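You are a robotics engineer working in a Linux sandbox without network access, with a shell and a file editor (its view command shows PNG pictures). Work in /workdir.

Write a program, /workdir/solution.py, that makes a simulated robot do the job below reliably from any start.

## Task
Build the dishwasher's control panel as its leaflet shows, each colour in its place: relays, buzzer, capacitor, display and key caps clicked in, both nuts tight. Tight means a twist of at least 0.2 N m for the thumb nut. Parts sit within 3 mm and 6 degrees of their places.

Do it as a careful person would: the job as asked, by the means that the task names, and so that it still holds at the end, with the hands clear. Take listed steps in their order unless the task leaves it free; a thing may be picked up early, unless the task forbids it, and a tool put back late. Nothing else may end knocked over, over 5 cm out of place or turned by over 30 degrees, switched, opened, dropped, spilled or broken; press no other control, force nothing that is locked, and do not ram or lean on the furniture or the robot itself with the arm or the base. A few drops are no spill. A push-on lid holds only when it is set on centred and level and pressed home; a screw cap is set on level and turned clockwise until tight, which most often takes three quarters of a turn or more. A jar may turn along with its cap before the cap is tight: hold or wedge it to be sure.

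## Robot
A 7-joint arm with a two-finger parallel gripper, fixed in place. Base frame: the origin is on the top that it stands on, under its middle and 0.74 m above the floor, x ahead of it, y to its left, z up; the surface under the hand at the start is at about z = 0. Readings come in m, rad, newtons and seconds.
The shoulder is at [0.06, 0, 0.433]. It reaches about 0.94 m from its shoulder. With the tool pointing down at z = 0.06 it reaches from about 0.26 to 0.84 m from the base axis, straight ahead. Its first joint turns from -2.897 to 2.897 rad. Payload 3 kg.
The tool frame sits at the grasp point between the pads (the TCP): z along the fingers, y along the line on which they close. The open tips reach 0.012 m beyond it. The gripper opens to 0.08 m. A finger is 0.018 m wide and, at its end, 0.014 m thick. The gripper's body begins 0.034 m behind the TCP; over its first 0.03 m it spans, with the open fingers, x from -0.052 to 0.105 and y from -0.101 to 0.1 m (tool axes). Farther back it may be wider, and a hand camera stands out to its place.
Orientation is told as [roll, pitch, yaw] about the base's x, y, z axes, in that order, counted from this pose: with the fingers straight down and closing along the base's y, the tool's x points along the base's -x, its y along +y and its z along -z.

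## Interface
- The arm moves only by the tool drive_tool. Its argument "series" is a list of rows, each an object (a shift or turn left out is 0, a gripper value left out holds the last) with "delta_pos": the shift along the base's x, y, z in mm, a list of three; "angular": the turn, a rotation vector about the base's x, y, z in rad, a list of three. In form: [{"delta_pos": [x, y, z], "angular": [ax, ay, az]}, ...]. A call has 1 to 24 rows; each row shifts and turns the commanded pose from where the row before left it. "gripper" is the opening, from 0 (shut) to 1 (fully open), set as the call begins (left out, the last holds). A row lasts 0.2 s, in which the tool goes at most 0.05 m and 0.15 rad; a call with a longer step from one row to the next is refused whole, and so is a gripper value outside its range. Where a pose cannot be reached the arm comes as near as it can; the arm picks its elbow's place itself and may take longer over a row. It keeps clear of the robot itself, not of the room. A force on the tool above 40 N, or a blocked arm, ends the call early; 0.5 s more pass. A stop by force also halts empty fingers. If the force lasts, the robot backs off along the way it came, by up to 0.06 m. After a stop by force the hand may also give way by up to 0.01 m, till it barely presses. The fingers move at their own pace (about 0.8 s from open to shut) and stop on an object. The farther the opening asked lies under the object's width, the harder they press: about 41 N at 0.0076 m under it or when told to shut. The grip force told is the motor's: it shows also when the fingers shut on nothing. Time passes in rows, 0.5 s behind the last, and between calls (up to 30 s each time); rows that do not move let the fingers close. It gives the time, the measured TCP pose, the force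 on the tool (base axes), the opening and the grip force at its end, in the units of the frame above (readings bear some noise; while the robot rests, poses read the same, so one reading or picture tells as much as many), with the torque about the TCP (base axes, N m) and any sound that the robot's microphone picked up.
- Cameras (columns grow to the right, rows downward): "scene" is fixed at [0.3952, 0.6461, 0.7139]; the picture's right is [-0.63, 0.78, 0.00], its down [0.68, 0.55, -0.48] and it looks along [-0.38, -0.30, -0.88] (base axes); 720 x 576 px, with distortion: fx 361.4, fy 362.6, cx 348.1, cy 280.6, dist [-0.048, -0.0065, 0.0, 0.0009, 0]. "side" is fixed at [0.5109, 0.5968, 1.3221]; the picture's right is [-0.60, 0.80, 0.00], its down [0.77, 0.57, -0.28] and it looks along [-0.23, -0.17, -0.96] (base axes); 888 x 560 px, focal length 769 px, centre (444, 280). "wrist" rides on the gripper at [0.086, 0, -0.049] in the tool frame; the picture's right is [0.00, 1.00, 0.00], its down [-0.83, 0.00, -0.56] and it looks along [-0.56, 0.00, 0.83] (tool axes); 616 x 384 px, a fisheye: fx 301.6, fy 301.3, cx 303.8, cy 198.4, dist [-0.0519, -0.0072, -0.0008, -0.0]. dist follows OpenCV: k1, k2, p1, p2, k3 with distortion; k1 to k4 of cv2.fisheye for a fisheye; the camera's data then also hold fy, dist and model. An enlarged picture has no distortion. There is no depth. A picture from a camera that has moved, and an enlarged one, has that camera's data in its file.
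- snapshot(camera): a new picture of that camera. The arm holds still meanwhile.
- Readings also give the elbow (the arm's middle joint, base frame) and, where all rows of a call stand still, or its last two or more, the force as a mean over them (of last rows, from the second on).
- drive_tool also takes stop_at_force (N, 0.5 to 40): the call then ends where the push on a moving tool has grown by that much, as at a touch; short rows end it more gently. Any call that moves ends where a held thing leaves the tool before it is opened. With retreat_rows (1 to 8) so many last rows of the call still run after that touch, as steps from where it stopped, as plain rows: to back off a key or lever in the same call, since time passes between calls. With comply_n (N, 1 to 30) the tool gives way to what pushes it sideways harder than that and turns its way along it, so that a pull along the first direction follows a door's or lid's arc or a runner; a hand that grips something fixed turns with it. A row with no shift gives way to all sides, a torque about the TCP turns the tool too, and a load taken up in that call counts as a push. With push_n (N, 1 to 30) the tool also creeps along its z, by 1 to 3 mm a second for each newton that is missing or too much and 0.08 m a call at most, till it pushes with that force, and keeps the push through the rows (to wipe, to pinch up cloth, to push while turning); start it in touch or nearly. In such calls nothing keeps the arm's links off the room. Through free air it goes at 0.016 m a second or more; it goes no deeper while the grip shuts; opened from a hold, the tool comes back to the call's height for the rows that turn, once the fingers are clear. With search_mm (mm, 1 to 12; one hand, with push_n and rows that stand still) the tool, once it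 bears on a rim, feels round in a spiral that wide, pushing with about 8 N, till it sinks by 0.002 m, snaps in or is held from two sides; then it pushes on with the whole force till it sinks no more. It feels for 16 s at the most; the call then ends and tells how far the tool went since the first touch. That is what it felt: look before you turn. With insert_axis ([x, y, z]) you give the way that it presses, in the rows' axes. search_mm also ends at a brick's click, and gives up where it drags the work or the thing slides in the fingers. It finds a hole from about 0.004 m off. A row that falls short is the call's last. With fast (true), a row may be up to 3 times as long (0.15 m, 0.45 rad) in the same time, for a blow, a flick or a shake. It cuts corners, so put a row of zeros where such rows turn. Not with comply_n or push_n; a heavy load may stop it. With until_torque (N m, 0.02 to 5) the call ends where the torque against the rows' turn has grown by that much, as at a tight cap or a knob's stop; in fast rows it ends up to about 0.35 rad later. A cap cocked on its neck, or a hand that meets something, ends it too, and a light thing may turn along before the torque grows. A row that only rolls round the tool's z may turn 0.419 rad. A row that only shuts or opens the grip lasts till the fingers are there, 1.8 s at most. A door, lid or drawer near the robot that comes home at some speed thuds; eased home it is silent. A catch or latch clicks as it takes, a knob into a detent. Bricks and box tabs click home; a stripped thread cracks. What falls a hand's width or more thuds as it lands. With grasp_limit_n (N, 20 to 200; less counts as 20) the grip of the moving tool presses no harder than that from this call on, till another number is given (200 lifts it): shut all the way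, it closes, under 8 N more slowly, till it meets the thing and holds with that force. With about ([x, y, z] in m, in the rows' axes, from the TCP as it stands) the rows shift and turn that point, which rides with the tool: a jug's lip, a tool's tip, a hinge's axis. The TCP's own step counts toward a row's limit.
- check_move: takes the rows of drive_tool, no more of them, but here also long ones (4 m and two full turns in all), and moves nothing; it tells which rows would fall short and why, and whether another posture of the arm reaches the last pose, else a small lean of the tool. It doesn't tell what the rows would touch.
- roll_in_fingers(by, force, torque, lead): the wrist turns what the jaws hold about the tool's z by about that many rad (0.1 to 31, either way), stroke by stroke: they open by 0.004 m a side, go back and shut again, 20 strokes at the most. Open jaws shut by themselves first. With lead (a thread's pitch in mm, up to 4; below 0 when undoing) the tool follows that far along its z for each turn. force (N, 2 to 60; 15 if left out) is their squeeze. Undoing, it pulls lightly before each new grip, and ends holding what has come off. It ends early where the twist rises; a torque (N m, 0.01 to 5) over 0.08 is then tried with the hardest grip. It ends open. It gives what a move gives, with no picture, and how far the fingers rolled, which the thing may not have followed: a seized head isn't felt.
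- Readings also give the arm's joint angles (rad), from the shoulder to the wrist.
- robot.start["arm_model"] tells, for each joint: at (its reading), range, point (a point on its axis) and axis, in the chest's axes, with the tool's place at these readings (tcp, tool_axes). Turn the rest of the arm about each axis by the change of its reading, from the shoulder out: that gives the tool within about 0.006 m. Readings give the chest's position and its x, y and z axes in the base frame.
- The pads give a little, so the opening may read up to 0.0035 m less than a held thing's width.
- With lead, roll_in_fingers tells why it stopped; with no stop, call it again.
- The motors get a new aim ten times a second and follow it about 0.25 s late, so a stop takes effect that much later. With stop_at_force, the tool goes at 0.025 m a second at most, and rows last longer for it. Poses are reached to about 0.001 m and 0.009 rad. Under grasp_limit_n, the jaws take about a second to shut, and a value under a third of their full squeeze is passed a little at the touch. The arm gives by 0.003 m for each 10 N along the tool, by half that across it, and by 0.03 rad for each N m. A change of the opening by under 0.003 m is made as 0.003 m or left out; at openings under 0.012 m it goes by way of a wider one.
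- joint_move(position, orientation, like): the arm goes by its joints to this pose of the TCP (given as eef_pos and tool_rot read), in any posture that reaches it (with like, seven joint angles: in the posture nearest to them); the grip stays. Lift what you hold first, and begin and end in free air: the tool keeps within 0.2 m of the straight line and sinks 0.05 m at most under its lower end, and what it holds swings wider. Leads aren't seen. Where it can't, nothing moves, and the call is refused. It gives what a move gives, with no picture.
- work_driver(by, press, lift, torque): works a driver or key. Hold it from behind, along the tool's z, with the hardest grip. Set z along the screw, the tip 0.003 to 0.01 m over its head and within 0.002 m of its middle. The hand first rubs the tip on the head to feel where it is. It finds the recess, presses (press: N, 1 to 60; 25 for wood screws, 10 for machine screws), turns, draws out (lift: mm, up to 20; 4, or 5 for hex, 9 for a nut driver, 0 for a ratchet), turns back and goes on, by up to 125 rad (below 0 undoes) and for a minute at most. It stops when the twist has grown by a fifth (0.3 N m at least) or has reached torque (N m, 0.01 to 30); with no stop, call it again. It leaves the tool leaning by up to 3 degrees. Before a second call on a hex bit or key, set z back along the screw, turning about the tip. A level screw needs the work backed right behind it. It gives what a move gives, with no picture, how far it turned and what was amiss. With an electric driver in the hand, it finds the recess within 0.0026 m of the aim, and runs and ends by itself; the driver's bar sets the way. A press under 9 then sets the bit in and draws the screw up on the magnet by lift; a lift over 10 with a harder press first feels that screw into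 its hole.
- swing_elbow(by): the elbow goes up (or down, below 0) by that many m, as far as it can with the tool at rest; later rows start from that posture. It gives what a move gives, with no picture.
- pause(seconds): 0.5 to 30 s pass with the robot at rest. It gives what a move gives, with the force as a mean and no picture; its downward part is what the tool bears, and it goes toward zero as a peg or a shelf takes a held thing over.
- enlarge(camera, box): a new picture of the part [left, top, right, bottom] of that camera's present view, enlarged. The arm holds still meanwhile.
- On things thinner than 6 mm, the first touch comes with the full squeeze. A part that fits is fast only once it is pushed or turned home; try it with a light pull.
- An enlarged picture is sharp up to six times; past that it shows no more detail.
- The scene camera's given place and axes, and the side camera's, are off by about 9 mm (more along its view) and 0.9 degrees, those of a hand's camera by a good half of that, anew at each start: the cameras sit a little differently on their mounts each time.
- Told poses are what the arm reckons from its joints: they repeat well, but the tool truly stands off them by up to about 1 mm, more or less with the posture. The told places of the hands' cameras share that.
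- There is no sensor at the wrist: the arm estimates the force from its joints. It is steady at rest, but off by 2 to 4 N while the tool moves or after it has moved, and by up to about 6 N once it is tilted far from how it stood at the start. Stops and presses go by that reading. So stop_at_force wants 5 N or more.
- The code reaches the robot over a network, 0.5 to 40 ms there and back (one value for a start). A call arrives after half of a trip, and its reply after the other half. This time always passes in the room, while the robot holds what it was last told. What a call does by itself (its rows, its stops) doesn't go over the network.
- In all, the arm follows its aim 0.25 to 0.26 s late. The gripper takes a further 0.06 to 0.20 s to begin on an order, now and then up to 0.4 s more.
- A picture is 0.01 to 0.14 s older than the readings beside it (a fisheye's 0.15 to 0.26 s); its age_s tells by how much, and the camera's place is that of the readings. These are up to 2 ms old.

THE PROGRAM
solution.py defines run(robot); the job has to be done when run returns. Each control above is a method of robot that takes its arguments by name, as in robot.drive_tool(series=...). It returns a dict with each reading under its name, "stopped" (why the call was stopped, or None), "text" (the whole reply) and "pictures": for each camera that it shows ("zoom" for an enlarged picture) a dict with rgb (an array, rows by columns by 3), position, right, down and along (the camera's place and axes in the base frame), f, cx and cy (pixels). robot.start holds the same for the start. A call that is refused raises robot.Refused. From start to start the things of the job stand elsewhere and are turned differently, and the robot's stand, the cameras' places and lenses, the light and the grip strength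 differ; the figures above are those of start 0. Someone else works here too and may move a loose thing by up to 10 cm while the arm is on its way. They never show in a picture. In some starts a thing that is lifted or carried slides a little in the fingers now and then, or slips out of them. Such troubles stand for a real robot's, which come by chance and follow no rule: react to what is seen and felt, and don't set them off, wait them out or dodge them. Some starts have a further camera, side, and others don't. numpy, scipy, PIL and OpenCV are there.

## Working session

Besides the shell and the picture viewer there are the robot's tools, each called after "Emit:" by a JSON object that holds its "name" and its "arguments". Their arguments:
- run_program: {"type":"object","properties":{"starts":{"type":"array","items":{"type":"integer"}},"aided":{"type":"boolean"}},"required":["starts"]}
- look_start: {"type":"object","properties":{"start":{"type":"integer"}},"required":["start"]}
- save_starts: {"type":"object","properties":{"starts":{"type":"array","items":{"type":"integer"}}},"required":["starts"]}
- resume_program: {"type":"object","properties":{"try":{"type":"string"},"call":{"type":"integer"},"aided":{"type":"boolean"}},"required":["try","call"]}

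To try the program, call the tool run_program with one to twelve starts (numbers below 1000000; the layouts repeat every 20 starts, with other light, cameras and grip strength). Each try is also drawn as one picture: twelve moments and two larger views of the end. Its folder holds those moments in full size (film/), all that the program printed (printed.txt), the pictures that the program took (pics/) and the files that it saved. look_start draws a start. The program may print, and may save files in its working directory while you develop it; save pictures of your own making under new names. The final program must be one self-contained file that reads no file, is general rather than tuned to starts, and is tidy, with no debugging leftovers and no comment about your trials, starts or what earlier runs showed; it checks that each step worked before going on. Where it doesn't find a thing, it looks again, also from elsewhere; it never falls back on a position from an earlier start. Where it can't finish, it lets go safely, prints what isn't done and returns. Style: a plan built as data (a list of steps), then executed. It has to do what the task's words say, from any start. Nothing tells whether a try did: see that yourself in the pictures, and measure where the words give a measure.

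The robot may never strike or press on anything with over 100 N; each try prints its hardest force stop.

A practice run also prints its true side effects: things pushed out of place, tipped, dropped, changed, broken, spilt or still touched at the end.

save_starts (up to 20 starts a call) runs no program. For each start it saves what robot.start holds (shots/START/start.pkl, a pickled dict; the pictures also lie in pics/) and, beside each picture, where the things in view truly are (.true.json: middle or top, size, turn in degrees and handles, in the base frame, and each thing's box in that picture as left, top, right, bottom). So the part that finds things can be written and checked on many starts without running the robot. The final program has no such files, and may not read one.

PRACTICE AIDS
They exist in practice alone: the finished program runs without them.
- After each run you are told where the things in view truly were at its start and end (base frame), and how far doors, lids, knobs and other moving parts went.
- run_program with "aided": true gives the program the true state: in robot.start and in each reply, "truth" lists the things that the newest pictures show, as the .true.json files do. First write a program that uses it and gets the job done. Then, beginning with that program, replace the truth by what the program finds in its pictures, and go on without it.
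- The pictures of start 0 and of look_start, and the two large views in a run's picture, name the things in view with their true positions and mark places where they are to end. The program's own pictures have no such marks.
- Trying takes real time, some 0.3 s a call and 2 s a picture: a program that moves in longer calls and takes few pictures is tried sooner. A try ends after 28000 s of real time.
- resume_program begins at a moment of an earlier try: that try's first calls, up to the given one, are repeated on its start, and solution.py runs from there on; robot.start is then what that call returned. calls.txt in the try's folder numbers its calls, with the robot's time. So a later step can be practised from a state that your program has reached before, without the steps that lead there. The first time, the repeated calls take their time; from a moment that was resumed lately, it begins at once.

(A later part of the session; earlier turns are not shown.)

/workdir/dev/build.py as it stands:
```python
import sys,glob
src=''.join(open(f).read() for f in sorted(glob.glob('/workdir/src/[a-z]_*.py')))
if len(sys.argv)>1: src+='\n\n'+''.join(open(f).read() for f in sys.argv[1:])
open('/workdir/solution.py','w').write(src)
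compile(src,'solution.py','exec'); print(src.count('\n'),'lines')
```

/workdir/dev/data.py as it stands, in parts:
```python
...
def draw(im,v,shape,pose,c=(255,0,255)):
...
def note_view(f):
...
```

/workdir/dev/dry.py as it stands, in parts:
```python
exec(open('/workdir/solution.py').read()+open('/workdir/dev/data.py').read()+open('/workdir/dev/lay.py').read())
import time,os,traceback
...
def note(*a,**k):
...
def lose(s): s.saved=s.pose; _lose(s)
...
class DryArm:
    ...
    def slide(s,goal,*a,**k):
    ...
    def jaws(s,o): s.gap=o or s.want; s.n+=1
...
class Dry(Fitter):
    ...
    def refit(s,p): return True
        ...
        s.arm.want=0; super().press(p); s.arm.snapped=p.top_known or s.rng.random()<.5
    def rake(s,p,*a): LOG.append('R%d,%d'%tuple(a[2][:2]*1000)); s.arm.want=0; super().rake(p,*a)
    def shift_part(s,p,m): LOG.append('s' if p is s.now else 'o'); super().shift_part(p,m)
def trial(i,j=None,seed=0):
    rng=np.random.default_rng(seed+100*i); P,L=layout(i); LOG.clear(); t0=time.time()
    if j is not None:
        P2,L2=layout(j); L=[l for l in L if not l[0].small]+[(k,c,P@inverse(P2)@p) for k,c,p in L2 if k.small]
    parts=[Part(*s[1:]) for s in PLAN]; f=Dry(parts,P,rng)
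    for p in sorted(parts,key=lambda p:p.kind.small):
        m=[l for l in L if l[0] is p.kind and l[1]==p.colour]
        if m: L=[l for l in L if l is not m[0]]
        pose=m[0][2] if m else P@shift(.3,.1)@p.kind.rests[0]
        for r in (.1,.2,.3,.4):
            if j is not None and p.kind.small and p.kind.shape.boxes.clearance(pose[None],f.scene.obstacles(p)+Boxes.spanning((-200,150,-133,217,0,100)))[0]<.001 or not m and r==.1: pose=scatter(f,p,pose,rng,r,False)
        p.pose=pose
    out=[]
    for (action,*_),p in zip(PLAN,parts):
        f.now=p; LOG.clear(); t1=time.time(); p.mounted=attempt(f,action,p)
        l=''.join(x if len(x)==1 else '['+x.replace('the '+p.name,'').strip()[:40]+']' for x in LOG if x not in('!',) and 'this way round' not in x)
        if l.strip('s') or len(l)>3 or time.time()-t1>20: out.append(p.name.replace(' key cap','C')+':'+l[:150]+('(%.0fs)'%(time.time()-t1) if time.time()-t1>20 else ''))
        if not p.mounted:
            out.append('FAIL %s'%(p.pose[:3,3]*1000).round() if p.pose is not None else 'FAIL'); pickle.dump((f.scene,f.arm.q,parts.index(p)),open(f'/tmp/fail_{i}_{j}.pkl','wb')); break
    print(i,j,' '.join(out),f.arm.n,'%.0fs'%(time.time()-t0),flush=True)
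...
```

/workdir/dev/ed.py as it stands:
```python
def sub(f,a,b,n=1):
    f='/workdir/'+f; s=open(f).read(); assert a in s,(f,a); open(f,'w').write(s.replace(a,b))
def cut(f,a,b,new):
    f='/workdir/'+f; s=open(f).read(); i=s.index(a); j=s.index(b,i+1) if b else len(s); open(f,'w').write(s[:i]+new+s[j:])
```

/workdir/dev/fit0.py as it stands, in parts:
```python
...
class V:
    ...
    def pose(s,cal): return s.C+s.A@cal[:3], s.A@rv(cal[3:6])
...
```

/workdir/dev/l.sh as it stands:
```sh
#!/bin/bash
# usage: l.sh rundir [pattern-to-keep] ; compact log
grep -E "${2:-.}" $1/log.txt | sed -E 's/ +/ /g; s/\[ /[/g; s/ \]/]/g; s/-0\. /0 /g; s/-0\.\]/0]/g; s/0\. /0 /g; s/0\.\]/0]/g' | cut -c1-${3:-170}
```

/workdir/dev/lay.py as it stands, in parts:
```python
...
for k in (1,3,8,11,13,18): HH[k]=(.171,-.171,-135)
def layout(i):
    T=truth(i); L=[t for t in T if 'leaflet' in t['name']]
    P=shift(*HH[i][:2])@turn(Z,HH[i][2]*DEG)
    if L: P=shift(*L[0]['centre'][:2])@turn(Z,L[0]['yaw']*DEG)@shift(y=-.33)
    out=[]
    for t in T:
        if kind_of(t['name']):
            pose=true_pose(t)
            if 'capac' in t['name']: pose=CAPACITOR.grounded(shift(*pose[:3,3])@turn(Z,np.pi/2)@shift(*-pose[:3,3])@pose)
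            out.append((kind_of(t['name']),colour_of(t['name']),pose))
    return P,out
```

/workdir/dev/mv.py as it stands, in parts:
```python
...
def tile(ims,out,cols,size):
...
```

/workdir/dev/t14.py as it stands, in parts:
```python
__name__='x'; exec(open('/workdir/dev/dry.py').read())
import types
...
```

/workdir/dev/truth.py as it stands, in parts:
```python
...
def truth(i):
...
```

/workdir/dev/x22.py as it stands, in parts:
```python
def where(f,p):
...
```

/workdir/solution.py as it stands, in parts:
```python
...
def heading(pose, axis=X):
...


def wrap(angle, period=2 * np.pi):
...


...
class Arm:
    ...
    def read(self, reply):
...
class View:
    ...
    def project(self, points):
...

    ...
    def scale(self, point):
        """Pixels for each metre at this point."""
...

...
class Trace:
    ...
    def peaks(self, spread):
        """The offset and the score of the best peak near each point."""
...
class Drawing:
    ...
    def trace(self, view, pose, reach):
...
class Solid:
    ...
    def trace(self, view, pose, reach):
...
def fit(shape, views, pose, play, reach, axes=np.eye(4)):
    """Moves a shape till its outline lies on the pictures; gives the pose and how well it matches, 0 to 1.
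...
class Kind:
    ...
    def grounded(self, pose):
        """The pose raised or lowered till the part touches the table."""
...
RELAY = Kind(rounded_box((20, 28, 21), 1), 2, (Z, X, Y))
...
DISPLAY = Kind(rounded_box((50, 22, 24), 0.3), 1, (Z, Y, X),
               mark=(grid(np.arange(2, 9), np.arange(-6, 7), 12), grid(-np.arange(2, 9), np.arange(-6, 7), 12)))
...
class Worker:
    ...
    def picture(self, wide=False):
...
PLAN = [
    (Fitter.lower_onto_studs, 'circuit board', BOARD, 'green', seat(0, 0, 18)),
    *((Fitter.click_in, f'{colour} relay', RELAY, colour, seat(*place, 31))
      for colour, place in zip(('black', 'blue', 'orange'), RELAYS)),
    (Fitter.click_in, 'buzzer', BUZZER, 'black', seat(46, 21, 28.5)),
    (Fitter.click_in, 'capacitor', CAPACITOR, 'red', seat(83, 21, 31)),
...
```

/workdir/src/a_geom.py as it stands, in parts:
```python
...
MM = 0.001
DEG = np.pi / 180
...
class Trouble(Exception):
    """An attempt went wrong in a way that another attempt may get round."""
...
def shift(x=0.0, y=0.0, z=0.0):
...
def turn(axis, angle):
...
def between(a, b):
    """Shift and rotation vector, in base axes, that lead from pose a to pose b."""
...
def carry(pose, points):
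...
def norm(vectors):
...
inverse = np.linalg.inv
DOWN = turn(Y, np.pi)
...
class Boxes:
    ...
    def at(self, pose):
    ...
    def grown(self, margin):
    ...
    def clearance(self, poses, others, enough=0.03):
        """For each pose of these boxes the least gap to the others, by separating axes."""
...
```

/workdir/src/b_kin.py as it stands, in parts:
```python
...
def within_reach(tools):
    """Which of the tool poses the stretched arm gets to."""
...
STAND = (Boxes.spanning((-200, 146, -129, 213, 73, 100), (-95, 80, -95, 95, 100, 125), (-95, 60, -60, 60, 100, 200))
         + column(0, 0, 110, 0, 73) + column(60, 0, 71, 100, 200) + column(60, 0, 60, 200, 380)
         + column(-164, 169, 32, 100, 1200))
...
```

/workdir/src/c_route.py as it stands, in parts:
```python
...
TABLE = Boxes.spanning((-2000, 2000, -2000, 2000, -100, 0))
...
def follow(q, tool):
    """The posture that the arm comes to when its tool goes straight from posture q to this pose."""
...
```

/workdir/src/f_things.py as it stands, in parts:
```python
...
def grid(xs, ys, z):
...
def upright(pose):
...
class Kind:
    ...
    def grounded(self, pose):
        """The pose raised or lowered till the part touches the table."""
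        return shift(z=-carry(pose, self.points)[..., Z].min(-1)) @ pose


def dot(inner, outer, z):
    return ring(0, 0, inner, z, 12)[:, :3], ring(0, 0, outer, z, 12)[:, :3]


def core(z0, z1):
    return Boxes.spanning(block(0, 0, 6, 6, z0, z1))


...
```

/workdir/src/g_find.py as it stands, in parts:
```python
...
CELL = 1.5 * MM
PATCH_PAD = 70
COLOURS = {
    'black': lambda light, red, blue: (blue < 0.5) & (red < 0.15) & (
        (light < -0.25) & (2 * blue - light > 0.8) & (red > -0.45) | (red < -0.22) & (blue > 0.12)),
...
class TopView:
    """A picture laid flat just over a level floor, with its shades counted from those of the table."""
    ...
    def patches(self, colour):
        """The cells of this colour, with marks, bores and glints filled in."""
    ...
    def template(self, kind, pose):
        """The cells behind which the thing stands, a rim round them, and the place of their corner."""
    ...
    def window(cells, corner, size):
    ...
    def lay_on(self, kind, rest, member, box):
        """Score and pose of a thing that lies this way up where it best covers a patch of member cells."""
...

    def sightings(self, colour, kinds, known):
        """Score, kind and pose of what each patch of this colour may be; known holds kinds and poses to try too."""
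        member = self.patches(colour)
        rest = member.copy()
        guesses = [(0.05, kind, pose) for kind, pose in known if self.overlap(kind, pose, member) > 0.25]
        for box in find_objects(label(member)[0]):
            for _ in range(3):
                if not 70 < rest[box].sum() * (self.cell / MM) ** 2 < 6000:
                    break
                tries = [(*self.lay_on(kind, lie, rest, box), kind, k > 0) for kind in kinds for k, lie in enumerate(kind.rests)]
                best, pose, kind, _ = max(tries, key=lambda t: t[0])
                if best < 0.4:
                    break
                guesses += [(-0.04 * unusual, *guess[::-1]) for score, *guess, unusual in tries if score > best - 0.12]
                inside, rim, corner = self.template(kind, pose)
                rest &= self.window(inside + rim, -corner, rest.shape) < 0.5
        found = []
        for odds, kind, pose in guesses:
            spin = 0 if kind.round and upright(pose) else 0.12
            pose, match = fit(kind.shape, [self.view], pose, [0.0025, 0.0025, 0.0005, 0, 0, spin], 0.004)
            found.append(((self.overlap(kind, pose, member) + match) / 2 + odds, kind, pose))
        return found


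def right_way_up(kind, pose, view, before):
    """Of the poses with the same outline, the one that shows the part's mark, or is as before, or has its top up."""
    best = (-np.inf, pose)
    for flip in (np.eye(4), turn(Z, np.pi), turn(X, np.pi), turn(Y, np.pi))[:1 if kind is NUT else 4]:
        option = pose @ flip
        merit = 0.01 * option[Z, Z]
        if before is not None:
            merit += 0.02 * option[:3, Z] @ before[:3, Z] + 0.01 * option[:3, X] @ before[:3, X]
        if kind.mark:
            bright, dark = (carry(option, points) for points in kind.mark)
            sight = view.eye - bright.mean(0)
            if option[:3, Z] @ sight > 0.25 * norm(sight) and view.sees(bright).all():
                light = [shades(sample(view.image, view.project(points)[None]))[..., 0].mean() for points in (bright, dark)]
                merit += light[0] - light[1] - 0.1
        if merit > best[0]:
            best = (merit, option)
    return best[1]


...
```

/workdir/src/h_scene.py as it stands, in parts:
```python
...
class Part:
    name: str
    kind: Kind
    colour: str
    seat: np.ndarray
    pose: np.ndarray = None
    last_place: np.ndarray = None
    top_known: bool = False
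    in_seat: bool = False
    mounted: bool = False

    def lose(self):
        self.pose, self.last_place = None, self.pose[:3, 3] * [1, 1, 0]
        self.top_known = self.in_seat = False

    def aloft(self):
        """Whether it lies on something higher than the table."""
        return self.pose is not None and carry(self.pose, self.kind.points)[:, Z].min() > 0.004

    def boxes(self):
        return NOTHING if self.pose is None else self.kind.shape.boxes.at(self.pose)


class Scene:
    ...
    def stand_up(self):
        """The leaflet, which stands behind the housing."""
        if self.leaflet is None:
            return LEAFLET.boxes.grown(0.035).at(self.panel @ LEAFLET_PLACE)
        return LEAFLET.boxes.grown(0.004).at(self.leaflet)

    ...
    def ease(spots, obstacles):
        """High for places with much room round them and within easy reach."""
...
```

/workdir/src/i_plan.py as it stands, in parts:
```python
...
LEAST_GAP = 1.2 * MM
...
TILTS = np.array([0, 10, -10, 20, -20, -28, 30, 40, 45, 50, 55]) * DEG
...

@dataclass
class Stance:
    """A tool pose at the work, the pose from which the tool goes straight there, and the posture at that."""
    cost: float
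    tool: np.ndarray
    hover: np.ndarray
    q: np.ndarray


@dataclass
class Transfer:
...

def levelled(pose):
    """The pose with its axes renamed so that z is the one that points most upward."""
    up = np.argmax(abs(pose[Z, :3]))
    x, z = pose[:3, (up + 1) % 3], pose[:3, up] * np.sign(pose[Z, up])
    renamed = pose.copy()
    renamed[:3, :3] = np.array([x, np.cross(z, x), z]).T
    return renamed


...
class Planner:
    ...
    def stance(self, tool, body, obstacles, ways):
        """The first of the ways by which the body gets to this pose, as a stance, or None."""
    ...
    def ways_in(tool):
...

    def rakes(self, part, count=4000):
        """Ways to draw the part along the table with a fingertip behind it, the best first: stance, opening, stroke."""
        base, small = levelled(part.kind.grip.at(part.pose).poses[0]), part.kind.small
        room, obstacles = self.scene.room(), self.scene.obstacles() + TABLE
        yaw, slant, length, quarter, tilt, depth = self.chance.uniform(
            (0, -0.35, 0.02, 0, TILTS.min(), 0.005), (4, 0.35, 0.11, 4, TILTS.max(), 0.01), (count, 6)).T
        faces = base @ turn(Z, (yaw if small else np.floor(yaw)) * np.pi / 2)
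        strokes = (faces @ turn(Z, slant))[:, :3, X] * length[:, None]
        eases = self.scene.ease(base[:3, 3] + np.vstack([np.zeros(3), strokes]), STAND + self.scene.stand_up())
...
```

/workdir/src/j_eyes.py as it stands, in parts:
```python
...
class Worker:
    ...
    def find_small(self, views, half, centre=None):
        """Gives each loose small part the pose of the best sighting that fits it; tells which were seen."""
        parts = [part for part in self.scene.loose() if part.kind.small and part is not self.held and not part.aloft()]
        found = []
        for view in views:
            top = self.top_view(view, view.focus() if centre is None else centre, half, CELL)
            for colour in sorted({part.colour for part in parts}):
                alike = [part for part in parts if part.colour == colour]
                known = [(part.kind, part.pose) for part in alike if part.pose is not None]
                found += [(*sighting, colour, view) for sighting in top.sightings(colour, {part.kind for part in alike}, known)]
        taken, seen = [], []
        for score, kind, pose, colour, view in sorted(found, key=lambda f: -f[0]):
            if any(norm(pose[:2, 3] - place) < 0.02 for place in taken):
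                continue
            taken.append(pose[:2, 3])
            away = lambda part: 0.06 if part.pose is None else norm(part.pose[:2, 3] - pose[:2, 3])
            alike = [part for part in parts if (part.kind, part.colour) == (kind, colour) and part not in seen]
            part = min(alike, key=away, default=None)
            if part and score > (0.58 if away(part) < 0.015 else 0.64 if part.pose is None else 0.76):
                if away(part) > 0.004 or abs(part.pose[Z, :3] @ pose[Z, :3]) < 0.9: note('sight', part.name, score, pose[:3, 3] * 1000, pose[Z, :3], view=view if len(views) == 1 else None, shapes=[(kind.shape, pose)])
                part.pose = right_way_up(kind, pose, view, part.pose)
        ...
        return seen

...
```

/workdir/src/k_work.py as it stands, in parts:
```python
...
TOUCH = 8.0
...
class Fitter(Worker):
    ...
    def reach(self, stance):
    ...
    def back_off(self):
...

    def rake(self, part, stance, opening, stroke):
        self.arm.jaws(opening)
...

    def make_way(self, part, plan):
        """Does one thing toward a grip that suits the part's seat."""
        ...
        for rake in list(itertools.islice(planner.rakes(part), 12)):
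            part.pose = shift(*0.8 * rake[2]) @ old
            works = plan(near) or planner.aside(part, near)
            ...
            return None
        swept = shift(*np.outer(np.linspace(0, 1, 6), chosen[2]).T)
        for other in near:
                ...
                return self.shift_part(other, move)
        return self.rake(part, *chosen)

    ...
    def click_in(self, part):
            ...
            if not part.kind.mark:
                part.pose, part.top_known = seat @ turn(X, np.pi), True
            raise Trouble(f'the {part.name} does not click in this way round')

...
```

```bash
cd /workdir && PYTHONPATH=dev python3 - <<'E'
from ed import *
cut('src/i_plan.py','    def rakes(self, part',None,'''    def rakes(self, part):
        """Ways to draw the part along the table with a fingertip behind it or on top of it, the best first."""
        base, small = levelled(part.kind.grip.at(part.pose).poses[0]), part.kind.small
        room, obstacles = self.scene.room(), self.scene.obstacles() + TABLE
        yaw, slant, length, quarter, tilt, depth, aside = self.chance.uniform(
            (0, -0.35, 0.025, 0, TILTS.min(), 0.005, -0.006), (4, 0.35, 0.11, 4, TILTS.max(), 0.01, 0.006),
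            (40000 if self.daring else 4000, 7)).T
        on_top = (np.arange(len(yaw)) % 3 > 0) & small
        faces = base @ turn(Z, (yaw if small else np.floor(yaw)) * np.pi / 2)
        strokes = (faces @ turn(Z, slant))[:, :3, X] * length[:, None]
        eases = self.scene.ease(base[:3, 3] + np.vstack([np.zeros(3), strokes]), STAND + self.scene.stand_up())
        rolling = norm(np.cross(strokes, part.pose[:3, Z])) / length * (part.kind.round and not upright(part.pose))
        costs = (abs(tilt) + abs(slant) + 15 * length - 40 * (eases[1:] - eases[0]) + (1 + 3 * on_top) * rolling
                 + np.where(on_top, 100 * abs(aside) - 1.5, 0.5 * (quarter % 2 > 1) - 150 * depth))
        leans = turn(Z, np.where(on_top, quarter, np.floor(quarter)) * np.pi / 2) @ turn(Y, tilt) @ DOWN
        local = carry(inverse(faces), carry(part.pose, part.kind.held_points[::3 if part.kind.round else 1]))
        narrow, found = 0 if small else 15, []
        for half, sides in ((narrow, (-narrow - 14, narrow + 14)), (40, (40, 54)), (40, (-54, -40))):
            tips = carry(leans, np.vstack([grid((-9, 9), sides, z) for z in (12, 2)]))
            behind = np.c_[local[..., X].min(1) - tips[..., X].max(1) - 4 * MM, -tips[..., Y].mean(1),
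                           local[..., Z].max(1) - tips[..., Z].min(1) - depth]
            edge = carry(leans, np.c_[9 * np.sign(tilt), 0 * tilt + np.mean(sides), 0 * tilt + 12][:, None] * MM)[:, 0]
            above = np.c_[aside, 0 * aside, local[..., Z].max(1) + 3 * MM] - edge
            tools = faces @ shift(*np.where(on_top[:, None], above, behind).T) @ leans
            able, body = np.nonzero(within_reach(tools))[0], self.body(2 * half * MM)
            for share in np.linspace(0, 1, 6):
                moves = shift(*share * strokes[able].T)
                sunk = shift(z=-4 * MM * on_top[able] * bool(share)) @ moves @ tools[able]
                able = able[(body.clearance(sunk, room if share else obstacles, 0.002) > LEAST_GAP)
                            & (part.boxes().clearance(moves, room, 0.002) > -0.001)]
            found += [(costs[k] + half / 40, k, tools[k], 2 * half * MM) for k in able if eases[k + 1] > eases[0]]
        self.postures = {}
        for _, k, tool, opening in sorted(found, key=lambda rake: rake[0])[:150]:
            start = self.stance(tool, self.body(opening), obstacles, self.ways_in(tool))
            if start and follow(start.q, shift(*strokes[k]) @ tool) is not None:
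                yield Rake(start, opening, strokes[k], on_top[k])
''')
sub('src/i_plan.py','def levelled(pose):','''@dataclass
class Rake:
    """A stroke along the table with the fingers opened so far, which begins behind a part or on top of it."""
    start: Stance
    opening: float
    stroke: np.ndarray
    on_top: bool


def levelled(pose):''')
cut('src/k_work.py','    def rake(self','    def make_way(','''    def rake(self, part, rake):
        self.arm.jaws(rake.opening)
        self.reach(rake.start)
        old = part.pose
        if not self.refit(part):
            return
        tool = shift(*(part.pose - old)[:3, 3]) @ rake.start.tool
        self.way_out = rake.start.hover
        if not self.slide(tool, 0.003, stop_at_force=TOUCH) and not rake.on_top:
            self.planner.barred.append(tool)
            raise Trouble(f'the fingers found no room behind the {part.name}')
        if rake.on_top:
            self.slide(shift(z=-0.008) @ tool, 0.001, stop_at_force=TOUCH)
            tool = shift(z=-0.0015) @ self.arm.pose
            self.slide(tool)
        self.slide(shift(*rake.stroke) @ tool, 0.003, stop_at_force=15)
        note('rake', part.name, rake.on_top, rake.opening, rake.stroke * 1000, between(tool, self.arm.pose), self.arm.force)
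        part.pose = shift(*(self.arm.pose - tool)[:2, 3]) @ part.pose
        rise = (rake.start.hover - rake.start.tool)[:3, 3]
        self.way_out = shift(*rise - 0.003 * rake.stroke / norm(rake.stroke)) @ self.arm.pose
        self.back_off()
        part.lose()

''')
sub('src/k_work.py','0.8 * rake[2]','0.8 * rake.stroke')
sub('src/k_work.py','chosen[2]).T)','chosen.stroke).T)')
sub('src/k_work.py','self.rake(part, *chosen)','self.rake(part, chosen)')
sub('src/h_scene.py','grown(0.004).at(self.leaflet)','grown(0.003).at(self.leaflet)')
sub('dev/dry.py',"LOG.append('R%d,%d'%tuple(a[2][:2]*1000));","LOG.append('RD'[int(a[0].on_top)]+'%d,%d'%tuple(a[0].stroke[:2]*1000));")
sub('dev/dry.py',"f=Dry(parts,P,rng)\n","f=Dry(parts,P,rng); f.scene.leaflet=shift(*(LEAF(i,P)-P@shift(y=.33))[:2,3])@f.scene.leaflet\n")
sub('dev/lay.py',"    if L: P=shift(*L[0]['centre'][:2])@turn(Z,L[0]['yaw']*DEG)@shift(y=-.33)\n","")
sub('dev/lay.py',"def layout(i):","""def LEAF(i,P):
    L=[t for t in truth(i) if 'leaflet' in t['name']]
    return shift(.561,.41) if i==16 else shift(*L[0]['centre'][:2]) if L else P@shift(y=.33)
def layout(i):""")
E
rm -f /tmp/route_*; python3 dev/build.py; export OMP_NUM_THREADS=1 OPENBLAS_NUM_THREADS=1; (timeout 500 python3 dev/dry.py 0 4 5 9 11 > /tmp/d1.txt 2>&1 &  timeout 500 python3 dev/dry.py 16 10 12 > /tmp/d2.txt 2>&1; wait); cat /tmp/d1.txt /tmp/d2.txt | sed 's/\[UN:[a-z_ 0-9]*\]/u/g'; grep -h survey runs/0*/log.txt | cut -c1-60; for i in 7 15 11 14 17; do grep -h -o '"panel leaflet", "centre": [^]]*], "size": [^]]*], "yaw": [-0-9.]*' shots/$i/pics/*.true.json | head -1; done
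```

```text
1889 lines
0 None fascia:o[R95,1] greenC:ssss 660 25s
4 None fascia:o[R100,-12] right nut:uu purpleC:sussu greenC:suss 876 34s
5 None circuit board:u capacitor:[R-17,105]ss(56s) fascia:o[R97,-15] 686 75s
9 None fascia:o[R101,5] yellowC:sssu 852 25s
11 None redC:ssss 620 25s
16 None capacitor:[! could not be brought to its seat][D-39,2][D-107,8]ss[! could not be brought to its seat](71s) fascia:[R97,2] redC:ssss yellowC:ssss purpleC:ssss greenC:ssss 775 97s
10 None left nut:u redC:su 671 20s
12 None purpleC:ssss 541 17s
c33  survey [243.1 349.1  -0.3] -90.1 [ 0.9  7.2 -0.4]mm [-0
c35  survey [243. 349.  -0.] -90.07 [ 1.1  7.1 -0.6]mm [-0.2
c35  survey [243.1 348.9  -0. ] -90.07 [ 1.6  7.5 -0.5]mm [-
c29  survey [242.3 400.4   0.1] -90 [ 2.4 -2.4 -3.4]mm [-0.3
c25  survey [ 171.6 -170.7   -0.3] -135 [3.6 0.5 3.9]mm [-0.
c28  survey [141.7 349.8   0.1] -89.96 [-2.4  2.  11.8]mm [0
c26  survey [242.1 250.3  -0.2] -89.93 [1.9 2.5 4.9]mm [ 0.4
c26  survey [243.5 400.5  -0. ] -89.93 [ 0.7 -0.1 -5.6]mm [ 
"panel leaflet", "centre": [0.548, -0.199, 0.133], "size": [0.42, 0.193, 0.265], "yaw": -90.0
"panel leaflet", "centre": [0.57, 0.085, 0.133], "size": [0.42, 0.193, 0.265], "yaw": -90.0
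"panel leaflet", "centre": [0.404, -0.397, 0.133], "size": [0.42, 0.193, 0.265], "yaw": -134.0
"panel leaflet", "centre": [0.333, -0.475, 0.133], "size": [0.42, 0.193, 0.265], "yaw": -135.0
```

```bash
cd /workdir && export OMP_NUM_THREADS=1 OPENBLAS_NUM_THREADS=1; rm -f /tmp/route_* /tmp/fail_*; (SLIP=0.12 nohup python3 dev/dry.py $(for i in $(seq 0 19); do echo $i,$(( (i+7)%20 )); done) $(for i in $(seq 0 19); do echo $i,$(( (i+12)%20 )); done) > /tmp/d3.txt 2>&1 &) ; for s in 0 1 19 5; do dev/l.sh runs/022_start$s 'refit' 100 | awk -v s=$s '{ if ($0 ~ / 0 \[/) print s, $0 }' ; done | cut -c1-70; for s in 0 1 19 5; do dev/l.sh runs/022_start$s 'refit' 100 | grep -oE ' 0\.[0-9]+ \[' | tr -d '[' | sort -n | head -8 | tr '\n' ' '; echo; done
```

```text
0 c522 #36 refit white key cap 0 [0 0 0]mm [0 0 0]deg
0 c530 #38 refit white key cap 0 [0 0 0]mm [0 0 0]deg
0 c538 #40 refit white key cap 0 [0 0 0]mm [0 0 0]deg
0 c546 #42 refit white key cap 0 [0 0 0]mm [0 0 0]deg
0 c554 #44 refit white key cap 0 [0 0 0]mm [0 0 0]deg
0 c562 #46 refit white key cap 0 [0 0 0]mm [0 0 0]deg
0 c570 #48 refit white key cap 0 [0 0 0]mm [0 0 0]deg
0 c578 #50 refit white key cap 0 [0 0 0]mm [0 0 0]deg
0 c586 #52 refit white key cap 0 [0 0 0]mm [0 0 0]deg
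0 c594 #54 refit white key cap 0 [0 0 0]mm [0 0 0]deg
0 c692 #64 refit white key cap 0 [0 0 0]mm [0 0 0]deg
19 c723 #43 refit white key cap 0 [0 0 0]mm [0 0 0]deg
 0.5441   0.5829   0.6314   0.6461   0.6464   0.6767   0.677   0.8029  
 0.5298   0.6134   0.6444   0.6598   0.7543   0.7776   0.8317   0.8703  
 0.5117   0.5301   0.6259   0.6382   0.7002   0.7075   0.7146   0.7702  
 0.7016   0.8137   0.9673   0.9683   0.9886  
```

```bash
cd /workdir && dev/l.sh runs/022_start0 '#(3[3-9]|5[4-9]|6[2-6]) ' 130; dev/l.sh runs/022_start19 '#4[2-5] ' 130; python3 - <<'E'
import sys,cv2; sys.path.insert(0,'/workdir/dev'); from mv import tile
tile([cv2.imread(f'runs/022_start{s}/n{n:03d}.jpg')[:,:,::-1] for s,n in ((0,36),(0,37),(0,56),(0,64),(19,43),(19,44))],'pics/m1.png',3,480)
E
```

```text
c486 #33 in hand red key cap 0.9372 [0 -0.1 -0.4]mm [0 0 0]deg
c496 #34 refit red key cap 0.9732 [0.6 3.4 -0.5]mm [0 0 0.2]deg
c506 #35 in hand red key cap 0.8307 [-1.5 0.1 -0.4]mm [0 0 0]deg
c522 #36 refit white key cap 0 [0 0 0]mm [0 0 0]deg
c525 #37 sight white key cap 0.8217 [392.2 38.1 9.8] [-1. 0 0]
c530 #38 refit white key cap 0 [0 0 0]mm [0 0 0]deg
c533 #39 sight white key cap 0.745 [391.2 37.6 7.8] [0 1. 0]
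c594 #54 refit white key cap 0 [0 0 0]mm [0 0 0]deg
c597 #55 sight white key cap 0.7457 [391.3 37.5 7.8] [0 1. 0]
c602 #56 refit white key cap 0.5829 [-0.5 2.3 -0.2]mm [0 0 -1.2]deg
c614 #57 in hand white key cap 0.9485 [0 -0.1 -0.4]mm [0 0 0]deg
c624 #58 sight white key cap 0.8372 [498.9 -58.5 13.9] [0 0 1.]
c624 #59 refit white key cap 0.8372 [-4. 1.1 -0.1]mm [0 0 5.9]deg
c672 #62 refit white key cap 0.9797 [-3.1 0.8 -0.4]mm [0 0 -0.4]deg
c683 #63 in hand white key cap 0.6046 [-3.4 -0.2 0.6]mm [0 -4.8 0]deg
c692 #64 refit white key cap 0 [0 0 0]mm [0 0 0]deg
c698 #65 sight white key cap 0.7336 [63.2 405.5 13.8] [0 0 1.]
c703 #66 refit white key cap 0.6461 [1.4 0.4 0.1]mm [0 0 2.]deg
c703 #42 in hand red key cap 0.9327 [0.1 0.7 0]mm [0 0 0]deg
c723 #43 refit white key cap 0 [0 0 0]mm [0 0 0]deg
c727 #44 sight white key cap 0.7742 [239.9 284.3 7.8] [0 1. 0]
c733 #45 refit white key cap 0.7146 [-1.2 0.8 -0.1]mm [0 0 -0.9]deg
```

View /workdir/pics/m1.png

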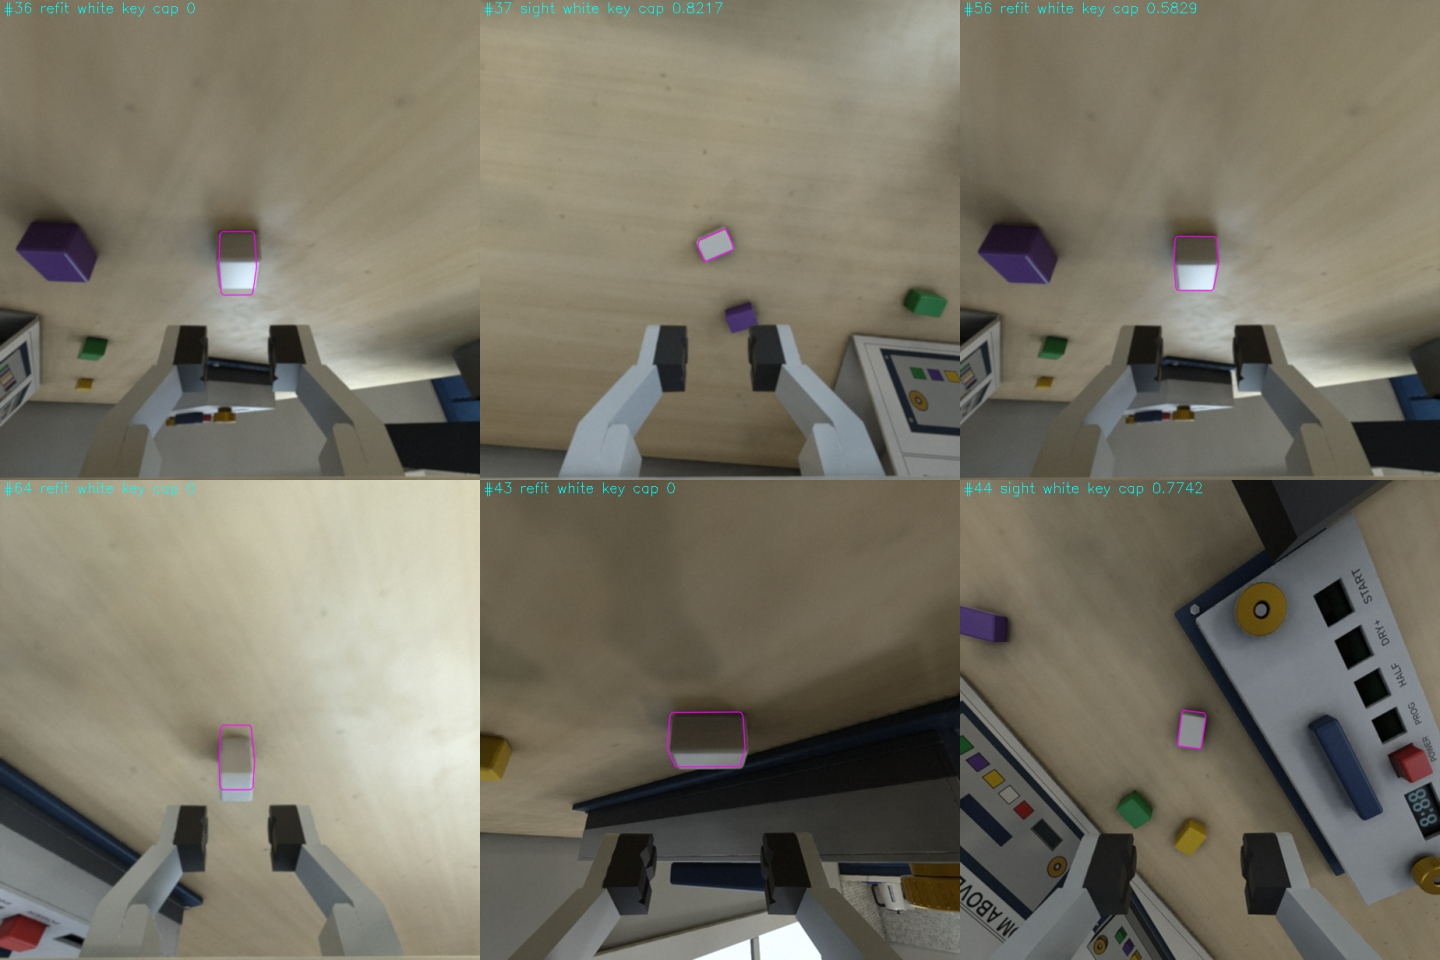

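```bash
cd /workdir && cat > dev/t15.py <<'E'
exec(open('/workdir/solution.py').read()+open('/workdir/dev/data.py').read())
def note(*a,**k): pass
rng=np.random.default_rng(0); res=[]; ims=[]
INFO={s[1]:(s[2],s[3]) for s in PLAN}
for f in sorted(glob.glob(sys.argv[1])):
    d,v=note_view(f)
    if d['a'][0]!='refit' or not INFO[d['a'][1]][0].small: continue
    if '022_start0' in f and 38<=int(f[-7:-4])<=54: continue
    kind,colour=INFO[d['a'][1]]; P=d['poses'][0]
    top=TopView(v,np.r_[P[:2,3],0],.11,CELL,d['table']); row=[]
    def best(prior):
        S=[s for s in top.sightings(colour,{kind},[(kind,prior)]) if norm(s[2][:2,3]-prior[:2,3])<.015]
        return max(S,key=lambda s:s[0]) if S else (0,kind,prior)
    s0=best(P); ref=s0[2] if d['a'][2]==0 else P
    for k in range(2):
        a=rng.uniform(0,7); prior=shift(*ref[:3,3]+.005*np.array([np.cos(a),np.sin(a),0]))@turn(Z,rng.normal()*.08)@shift(*-ref[:3,3])@ref
        s=best(prior); e=norm(s[2][:2,3]-ref[:2,3])*1000; lie=abs(s[2][Z,:3]@ref[Z,:3])>.9
        yaw=0 if kind.round and upright(ref) else abs(wrap(heading(levelled(s[2]))-heading(levelled(ref)),np.pi/2))/DEG
        row.append((round(s[0],2),round(e,1),round(yaw),lie))
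    a=rng.uniform(0,7); neg=best(shift(.035*np.cos(a),.035*np.sin(a))@ref)[0]
    bad=any(r[0]<.58 or r[1]>1.6 or r[2]>4 or not r[3] for r in row) or neg>.5 or d['a'][2]==0
    res.append(bad)
    if bad:
        print(f[5:-4],d['a'][1],'%.2f'%d['a'][2],'%.2f'%s0[0],[tuple(map(float,r)) for r in row],'neg %.2f'%neg,flush=True)
        im=v.picture['rgb'].copy(); draw(im,v,kind.shape,s[2]); c=v.project(ref[None,:3,3])[0]; im=cv2.getRectSubPix(im,(200,200),c.tolist()); cv2.putText(im,f[14:-4],(2,12),0,.4,(0,255,255)); ims.append(im)
print(len(res),sum(res))
if ims: tile(ims[:24],'pics/m1.png',6,240)
E
export OMP_NUM_THREADS=1 OPENBLAS_NUM_THREADS=1
PYTHONPATH=dev python3 - <<'E'
from ed import *
sub('src/g_find.py',"guesses = [(0.05, kind, pose) for kind, pose in known if self.overlap(kind, pose, member) > 0.25]","guesses = [(KNOWN_ODDS, kind, pose) for kind, pose in known if self.overlap(kind, pose, member) > 0.08]")
cut('src/g_find.py',"            pose, match = fit(kind.shape, [self.view], pose, [0.0025","        return found",'''            play = 0.004 if odds == KNOWN_ODDS else 0.0025
            pose, match = fit(kind.shape, [self.view], pose, [play, play, 0.0005, 0, 0, spin], 1.6 * play)
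            overlap = self.overlap(kind, pose, member)
            trusted = match - 0.15 if odds == KNOWN_ODDS and overlap > 0.15 else 0
            found.append((max((overlap + match) / 2, trusted) + odds, kind, pose))
''')
sub('src/g_find.py',"PATCH_PAD = 70\n","PATCH_PAD = 70\nKNOWN_ODDS = 0.05\n")
E
python3 dev/build.py; time python3 dev/t15.py 'runs/02[125]*/n*.pkl'
```

```text
1893 lines
022_start0/n036 white key cap 0.00 0.46 [(0.44999998807907104, 3.3, 1.0, 1.0), (0.4300000071525574, 2.6, 1.0, 1.0)] neg 0.00
022_start0/n064 white key cap 0.00 0.60 [(0.6000000238418579, 0.3, 0.0, 1.0), (0.6000000238418579, 0.4, 0.0, 1.0)] neg 0.00
022_start19/n043 white key cap 0.00 0.62 [(0.6, 0.0, 0.0, 1.0), (0.61, 0.2, 0.0, 1.0)] neg 0.00
102 3
real	2m40.962s
user	2m35.098s
sys	0m1.454s
```

View /workdir/pics/m1.png

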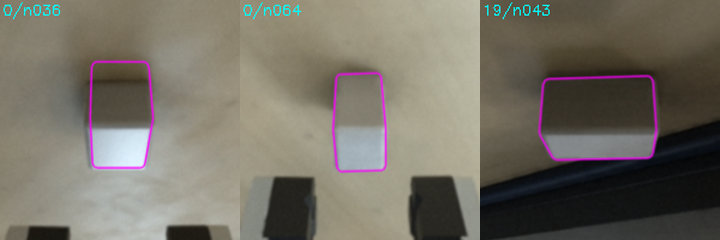

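```bash
cd /workdir && cat > dev/t16.py <<'E'
exec(open('/workdir/solution.py').read()+open('/workdir/dev/data.py').read())
INFO={s[1]:(s[2],s[3]) for s in PLAN}; out={}
for f in sorted(glob.glob(sys.argv[1])):
    d,v=note_view(f)
    if d['a'][0]!='refit' or not INFO[d['a'][1]][0].small or d['a'][2]==0: continue
    kind,colour=INFO[d['a'][1]]; P=d['poses'][0]
    if kind not in (RELAY,DISPLAY): continue
    ax=int(np.argmax(kind.shape.boxes.halves[0])); r=[]
    for pose in (P,kind.grounded(P@turn(ax,np.pi/2))):
        p,m=fit(kind.shape,[v],pose,[.004,.004,.0005,0,0,.12],.0064)
        t=kind.shape.trace(v,p,.0008); mis,w=t.peaks(.0008*v.scale(p[:3,3])); e=np.minimum(abs(mis)/v.scale(p[:3,3])*1000,.6)
        r+=[m,(e*w).sum()/w.sum(),(mis*w).sum()/w.sum()/v.scale(p[:3,3])*1000]
    print(f[5:-4],d['a'][1],P[Z,:3].round().tolist(),'rel %d'%(wrap(heading(v.camera)-heading(P,ax),np.pi)/DEG),np.round(r,2))
E
export OMP_NUM_THREADS=1 OPENBLAS_NUM_THREADS=1; python3 dev/t16.py 'runs/02[0125]*/n*.pkl'; cat /tmp/d3.txt | sed 's/\[UN:[a-z_ 0-9]*\]/u/g' | cut -c1-330
```

```text
022_start0/n005 black relay [-0.0, -0.0, 1.0] rel 0 [0.85 0.13 0.01 0.77 0.18 0.08]
022_start0/n007 blue relay [-0.0, -0.0, 1.0] rel 0 [ 0.93  0.09 -0.    0.88  0.13  0.04]
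022_start0/n009 orange relay [0.0, 0.0, 1.0] rel 0 [0.86 0.12 0.04 0.82 0.16 0.1 ]
022_start0/n019 display [0.0, 0.0, 1.0] rel -87 [0.91 0.08 0.01 0.73 0.17 0.14]
022_start0/n020 display [-0.0, 0.0, 1.0] rel -89 [ 0.93  0.08 -0.03  0.41  0.36 -0.48]
022_start1/n004 black relay [0.0, 0.0, 1.0] rel 89 [ 0.97  0.05 -0.01  0.35  0.36  0.03]
022_start1/n006 blue relay [-0.0, -0.0, 1.0] rel 1 [ 0.94  0.08 -0.    0.79  0.18  0.03]
022_start1/n008 blue relay [-0.0, -0.0, 1.0] rel 0 [ 0.96  0.07 -0.02  0.93  0.09 -0.01]
022_start1/n012 blue relay [0.0, 0.0, 1.0] rel 65 [0.49 0.3  0.   0.48 0.3  0.12]
022_start1/n013 blue relay [-0.0, 0.0, 1.0] rel -65 [ 0.98  0.05 -0.    0.67  0.22  0.15]
022_start1/n014 blue relay [-0.0, 0.0, 1.0] rel 0 [0.97 0.06 0.   0.9  0.12 0.04]
022_start1/n016 orange relay [-0.0, -0.0, 1.0] rel 0 [ 0.96  0.06 -0.01  0.72  0.22 -0.14]
022_start1/n027 display [0.0, -0.0, 1.0] rel -89 [ 0.89  0.08 -0.    0.43  0.34 -0.56]
022_start1/n029 display [0.0, 0.0, 1.0] rel 0 [ 0.95  0.07 -0.02  0.8   0.17  0.04]
022_start1/n031 display [0.0, -0.0, 1.0] rel 0 [ 0.94  0.08 -0.03  0.81  0.16  0.06]
022_start19/n004 black relay [-0.0, 0.0, 1.0] rel 0 [ 0.98  0.04 -0.    0.96  0.07  0.02]
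022_start19/n006 blue relay [0.0, 0.0, 1.0] rel 1 [0.86 0.12 0.04 0.76 0.2  0.12]
022_start19/n008 orange relay [0.0, 0.0, 1.0] rel 0 [0.95 0.07 0.02 0.91 0.11 0.08]
022_start19/n019 display [-0.0, 0.0, 1.0] rel 0 [ 0.97  0.05 -0.02  0.81  0.15  0.09]
022_start5/n004 black relay [-0.0, 0.0, 1.0] rel 89 [ 0.91  0.1  -0.01  0.4   0.35  0.05]
022_start5/n006 blue relay [0.0, 0.0, 1.0] rel 0 [ 0.97  0.05 -0.01  0.94  0.08  0.02]
022_start5/n008 orange relay [0.0, -0.0, 1.0] rel 0 [0.89 0.11 0.01 0.88 0.13 0.06]
025_start16/n001 orange relay [0.0, -0.0, 1.0] rel 76 [0.88 0.12 0.01 0.58 0.3  0.04]
0 7 circuit board:[slip] black relay:[slip] blue relay:[slip] orange relay:[R-80,3](28s) fascia:ooo[R75,0] purpleC:s[slip][slip]ss greenC:s[slip]sss 743 57s
1 8 blue relay:[slip] capacitor:sus purpleC:ss[slip]ss[slip]ssss[slip]s[slip]ss 870 30s
```

```bash
cd /workdir && PYTHONPATH=dev python3 - <<'E'
from ed import *
cut('src/g_find.py',"    def sightings(self","def right_way_up",'''    def guesses(self, kinds, member):
        """Odds, kind and pose of what each patch of member cells may be."""
        rest = member.copy()
        for box in find_objects(label(member)[0]):
            for _ in range(3):
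                if not 70 < rest[box].sum() * (self.cell / MM) ** 2 < 6000:
                    break
                tries = [(*self.lay_on(kind, lie, rest, box), kind, k > 0)
                         for kind in kinds for k, lie in enumerate(kind.rests)]
                best, pose, kind, _ = max(tries, key=lambda t: t[0])
                if best < 0.4:
                    break
                yield from ((-0.04 * unusual, *guess[::-1]) for score, *guess, unusual in tries if score > best - 0.12)
                inside, rim, corner = self.template(kind, pose)
                rest &= self.window(inside + rim, -corner, rest.shape) < 0.5

    def sightings(self, colour, parts):
        """Score, kind and pose of each thing that may be one of these parts of one colour."""
        member, found = self.patches(colour), []

        def trued(kind, pose, play):
            spin = 0 if kind.round and upright(pose) else 0.12
            return fit(kind.shape, [self.view], pose, [play, play, 0.0005, 0, 0, spin], 1.6 * play)

        for odds, kind, pose in self.guesses(dict.fromkeys(part.kind for part in parts), member):
            pose, match = trued(kind, pose, 0.0025)
            found.append(((self.overlap(kind, pose, member) + match) / 2 + odds, kind, pose))
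        for part in parts:
            kind = part.kind
            if part.pose is not None and self.overlap(kind, part.pose, member) > 0.08:
                usual = lambda pose: abs(pose[Z, kind.ups[0]]) > 0.9 and not part.tumbled
                pose, match = max((trued(kind, lie, 0.004) for lie in kind.lookalikes(part.pose)),
                                  key=lambda found: found[1] + 0.1 * usual(found[0]))
                overlap = self.overlap(kind, pose, member)
                found.append((max((overlap + match) / 2 + 0.05, (match - 0.05) * (overlap > 0.15)), kind, pose))
        return found


''')
sub('src/g_find.py',"KNOWN_ODDS = 0.05\n","")
sub('src/f_things.py','''        return shift(z=-carry(pose, self.points)[..., Z].min(-1)) @ pose
''','''        return shift(z=-carry(pose, self.points)[..., Z].min(-1)) @ pose

    def lookalikes(self, pose):
        """The pose, and the one that is rolled onto the next long side."""
        along = int(np.argmax(self.shape.boxes.halves[0]))
        if self.round or abs(pose[Z, along]) > 0.5:
            return [pose]
        rolled = pose @ turn(along, np.pi / 2)
        return [pose, shift(z=(self.grounded(rolled) - self.grounded(pose))[Z, 3]) @ rolled]
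''')
sub('src/h_scene.py','''    in_seat: bool = False
''','''    tumbled: bool = False
    in_seat: bool = False
''')
sub('src/j_eyes.py','''                part.lose()
                raise Trouble(f'the {part.name} slipped''','''                part.lose()
                part.tumbled = True
                raise Trouble(f'the {part.name} slipped''')
sub('src/j_eyes.py','''                known = [(part.kind, part.pose) for part in alike if part.pose is not None]
                found += [(*sighting, colour, view) for sighting in top.sightings(colour, {part.kind for part in alike}, known)]
''','''                found += [(*sighting, colour, view) for sighting in top.sightings(colour, alike)]
''')
sub('src/k_work.py',"part.pose, part.top_known = seat @ turn(X, np.pi), True","part.pose, part.top_known, part.tumbled = seat @ turn(X, np.pi), True, True")
sub('dev/t15.py',"top.sightings(colour,{kind},[(kind,prior)])","top.sightings(colour,[Part('',kind,colour,None,prior,tumbled=True)])")
E
export OMP_NUM_THREADS=1 OPENBLAS_NUM_THREADS=1; python3 dev/build.py; time python3 dev/t15.py 'runs/02[25]*/n*.pkl'; cat /tmp/d3.txt | sed 's/\[UN:[a-z_ 0-9]*\]/u/g' | cut -c1-330
```

```text
1912 lines
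022_start0/n036 white key cap 0.00 0.61 [(0.62, 0.2, 0.0, 1.0), (0.61, 0.2, 0.0, 1.0)] neg 0.00
022_start0/n064 white key cap 0.00 0.60 [(0.6000000238418579, 0.3, 0.0, 1.0), (0.6000000238418579, 0.4, 0.0, 1.0)] neg 0.00
022_start1/n012 blue relay 0.61 0.66 [(0.6600000262260437, 0.5, 1.0, 1.0), (0.6800000071525574, 0.9, 4.0, 0.0)] neg 0.15
022_start19/n043 white key cap 0.00 0.67 [(0.65, 0.0, 0.0, 1.0), (0.66, 0.2, 0.0, 1.0)] neg 0.00
025_start16/n003 red key cap 0.71 0.83 [(0.82, 2.0, 1.0, 0.0), (0.79, 0.2, 1.0, 1.0)] neg 0.00
102 5
0 7 circuit board:[slip] black relay:[slip] blue relay:[slip] orange relay:[R-80,3](28s) fascia:ooo[R75,0] purpleC:s[slip][slip]ss greenC:s[slip]sss 743 57s
1 8 blue relay:[slip] capacitor:sus purpleC:ss[slip]ss[slip]ssss[slip]s[slip]ss 870 30s
real	2m57.636s
user	2m51.774s
sys	0m1.095s
```

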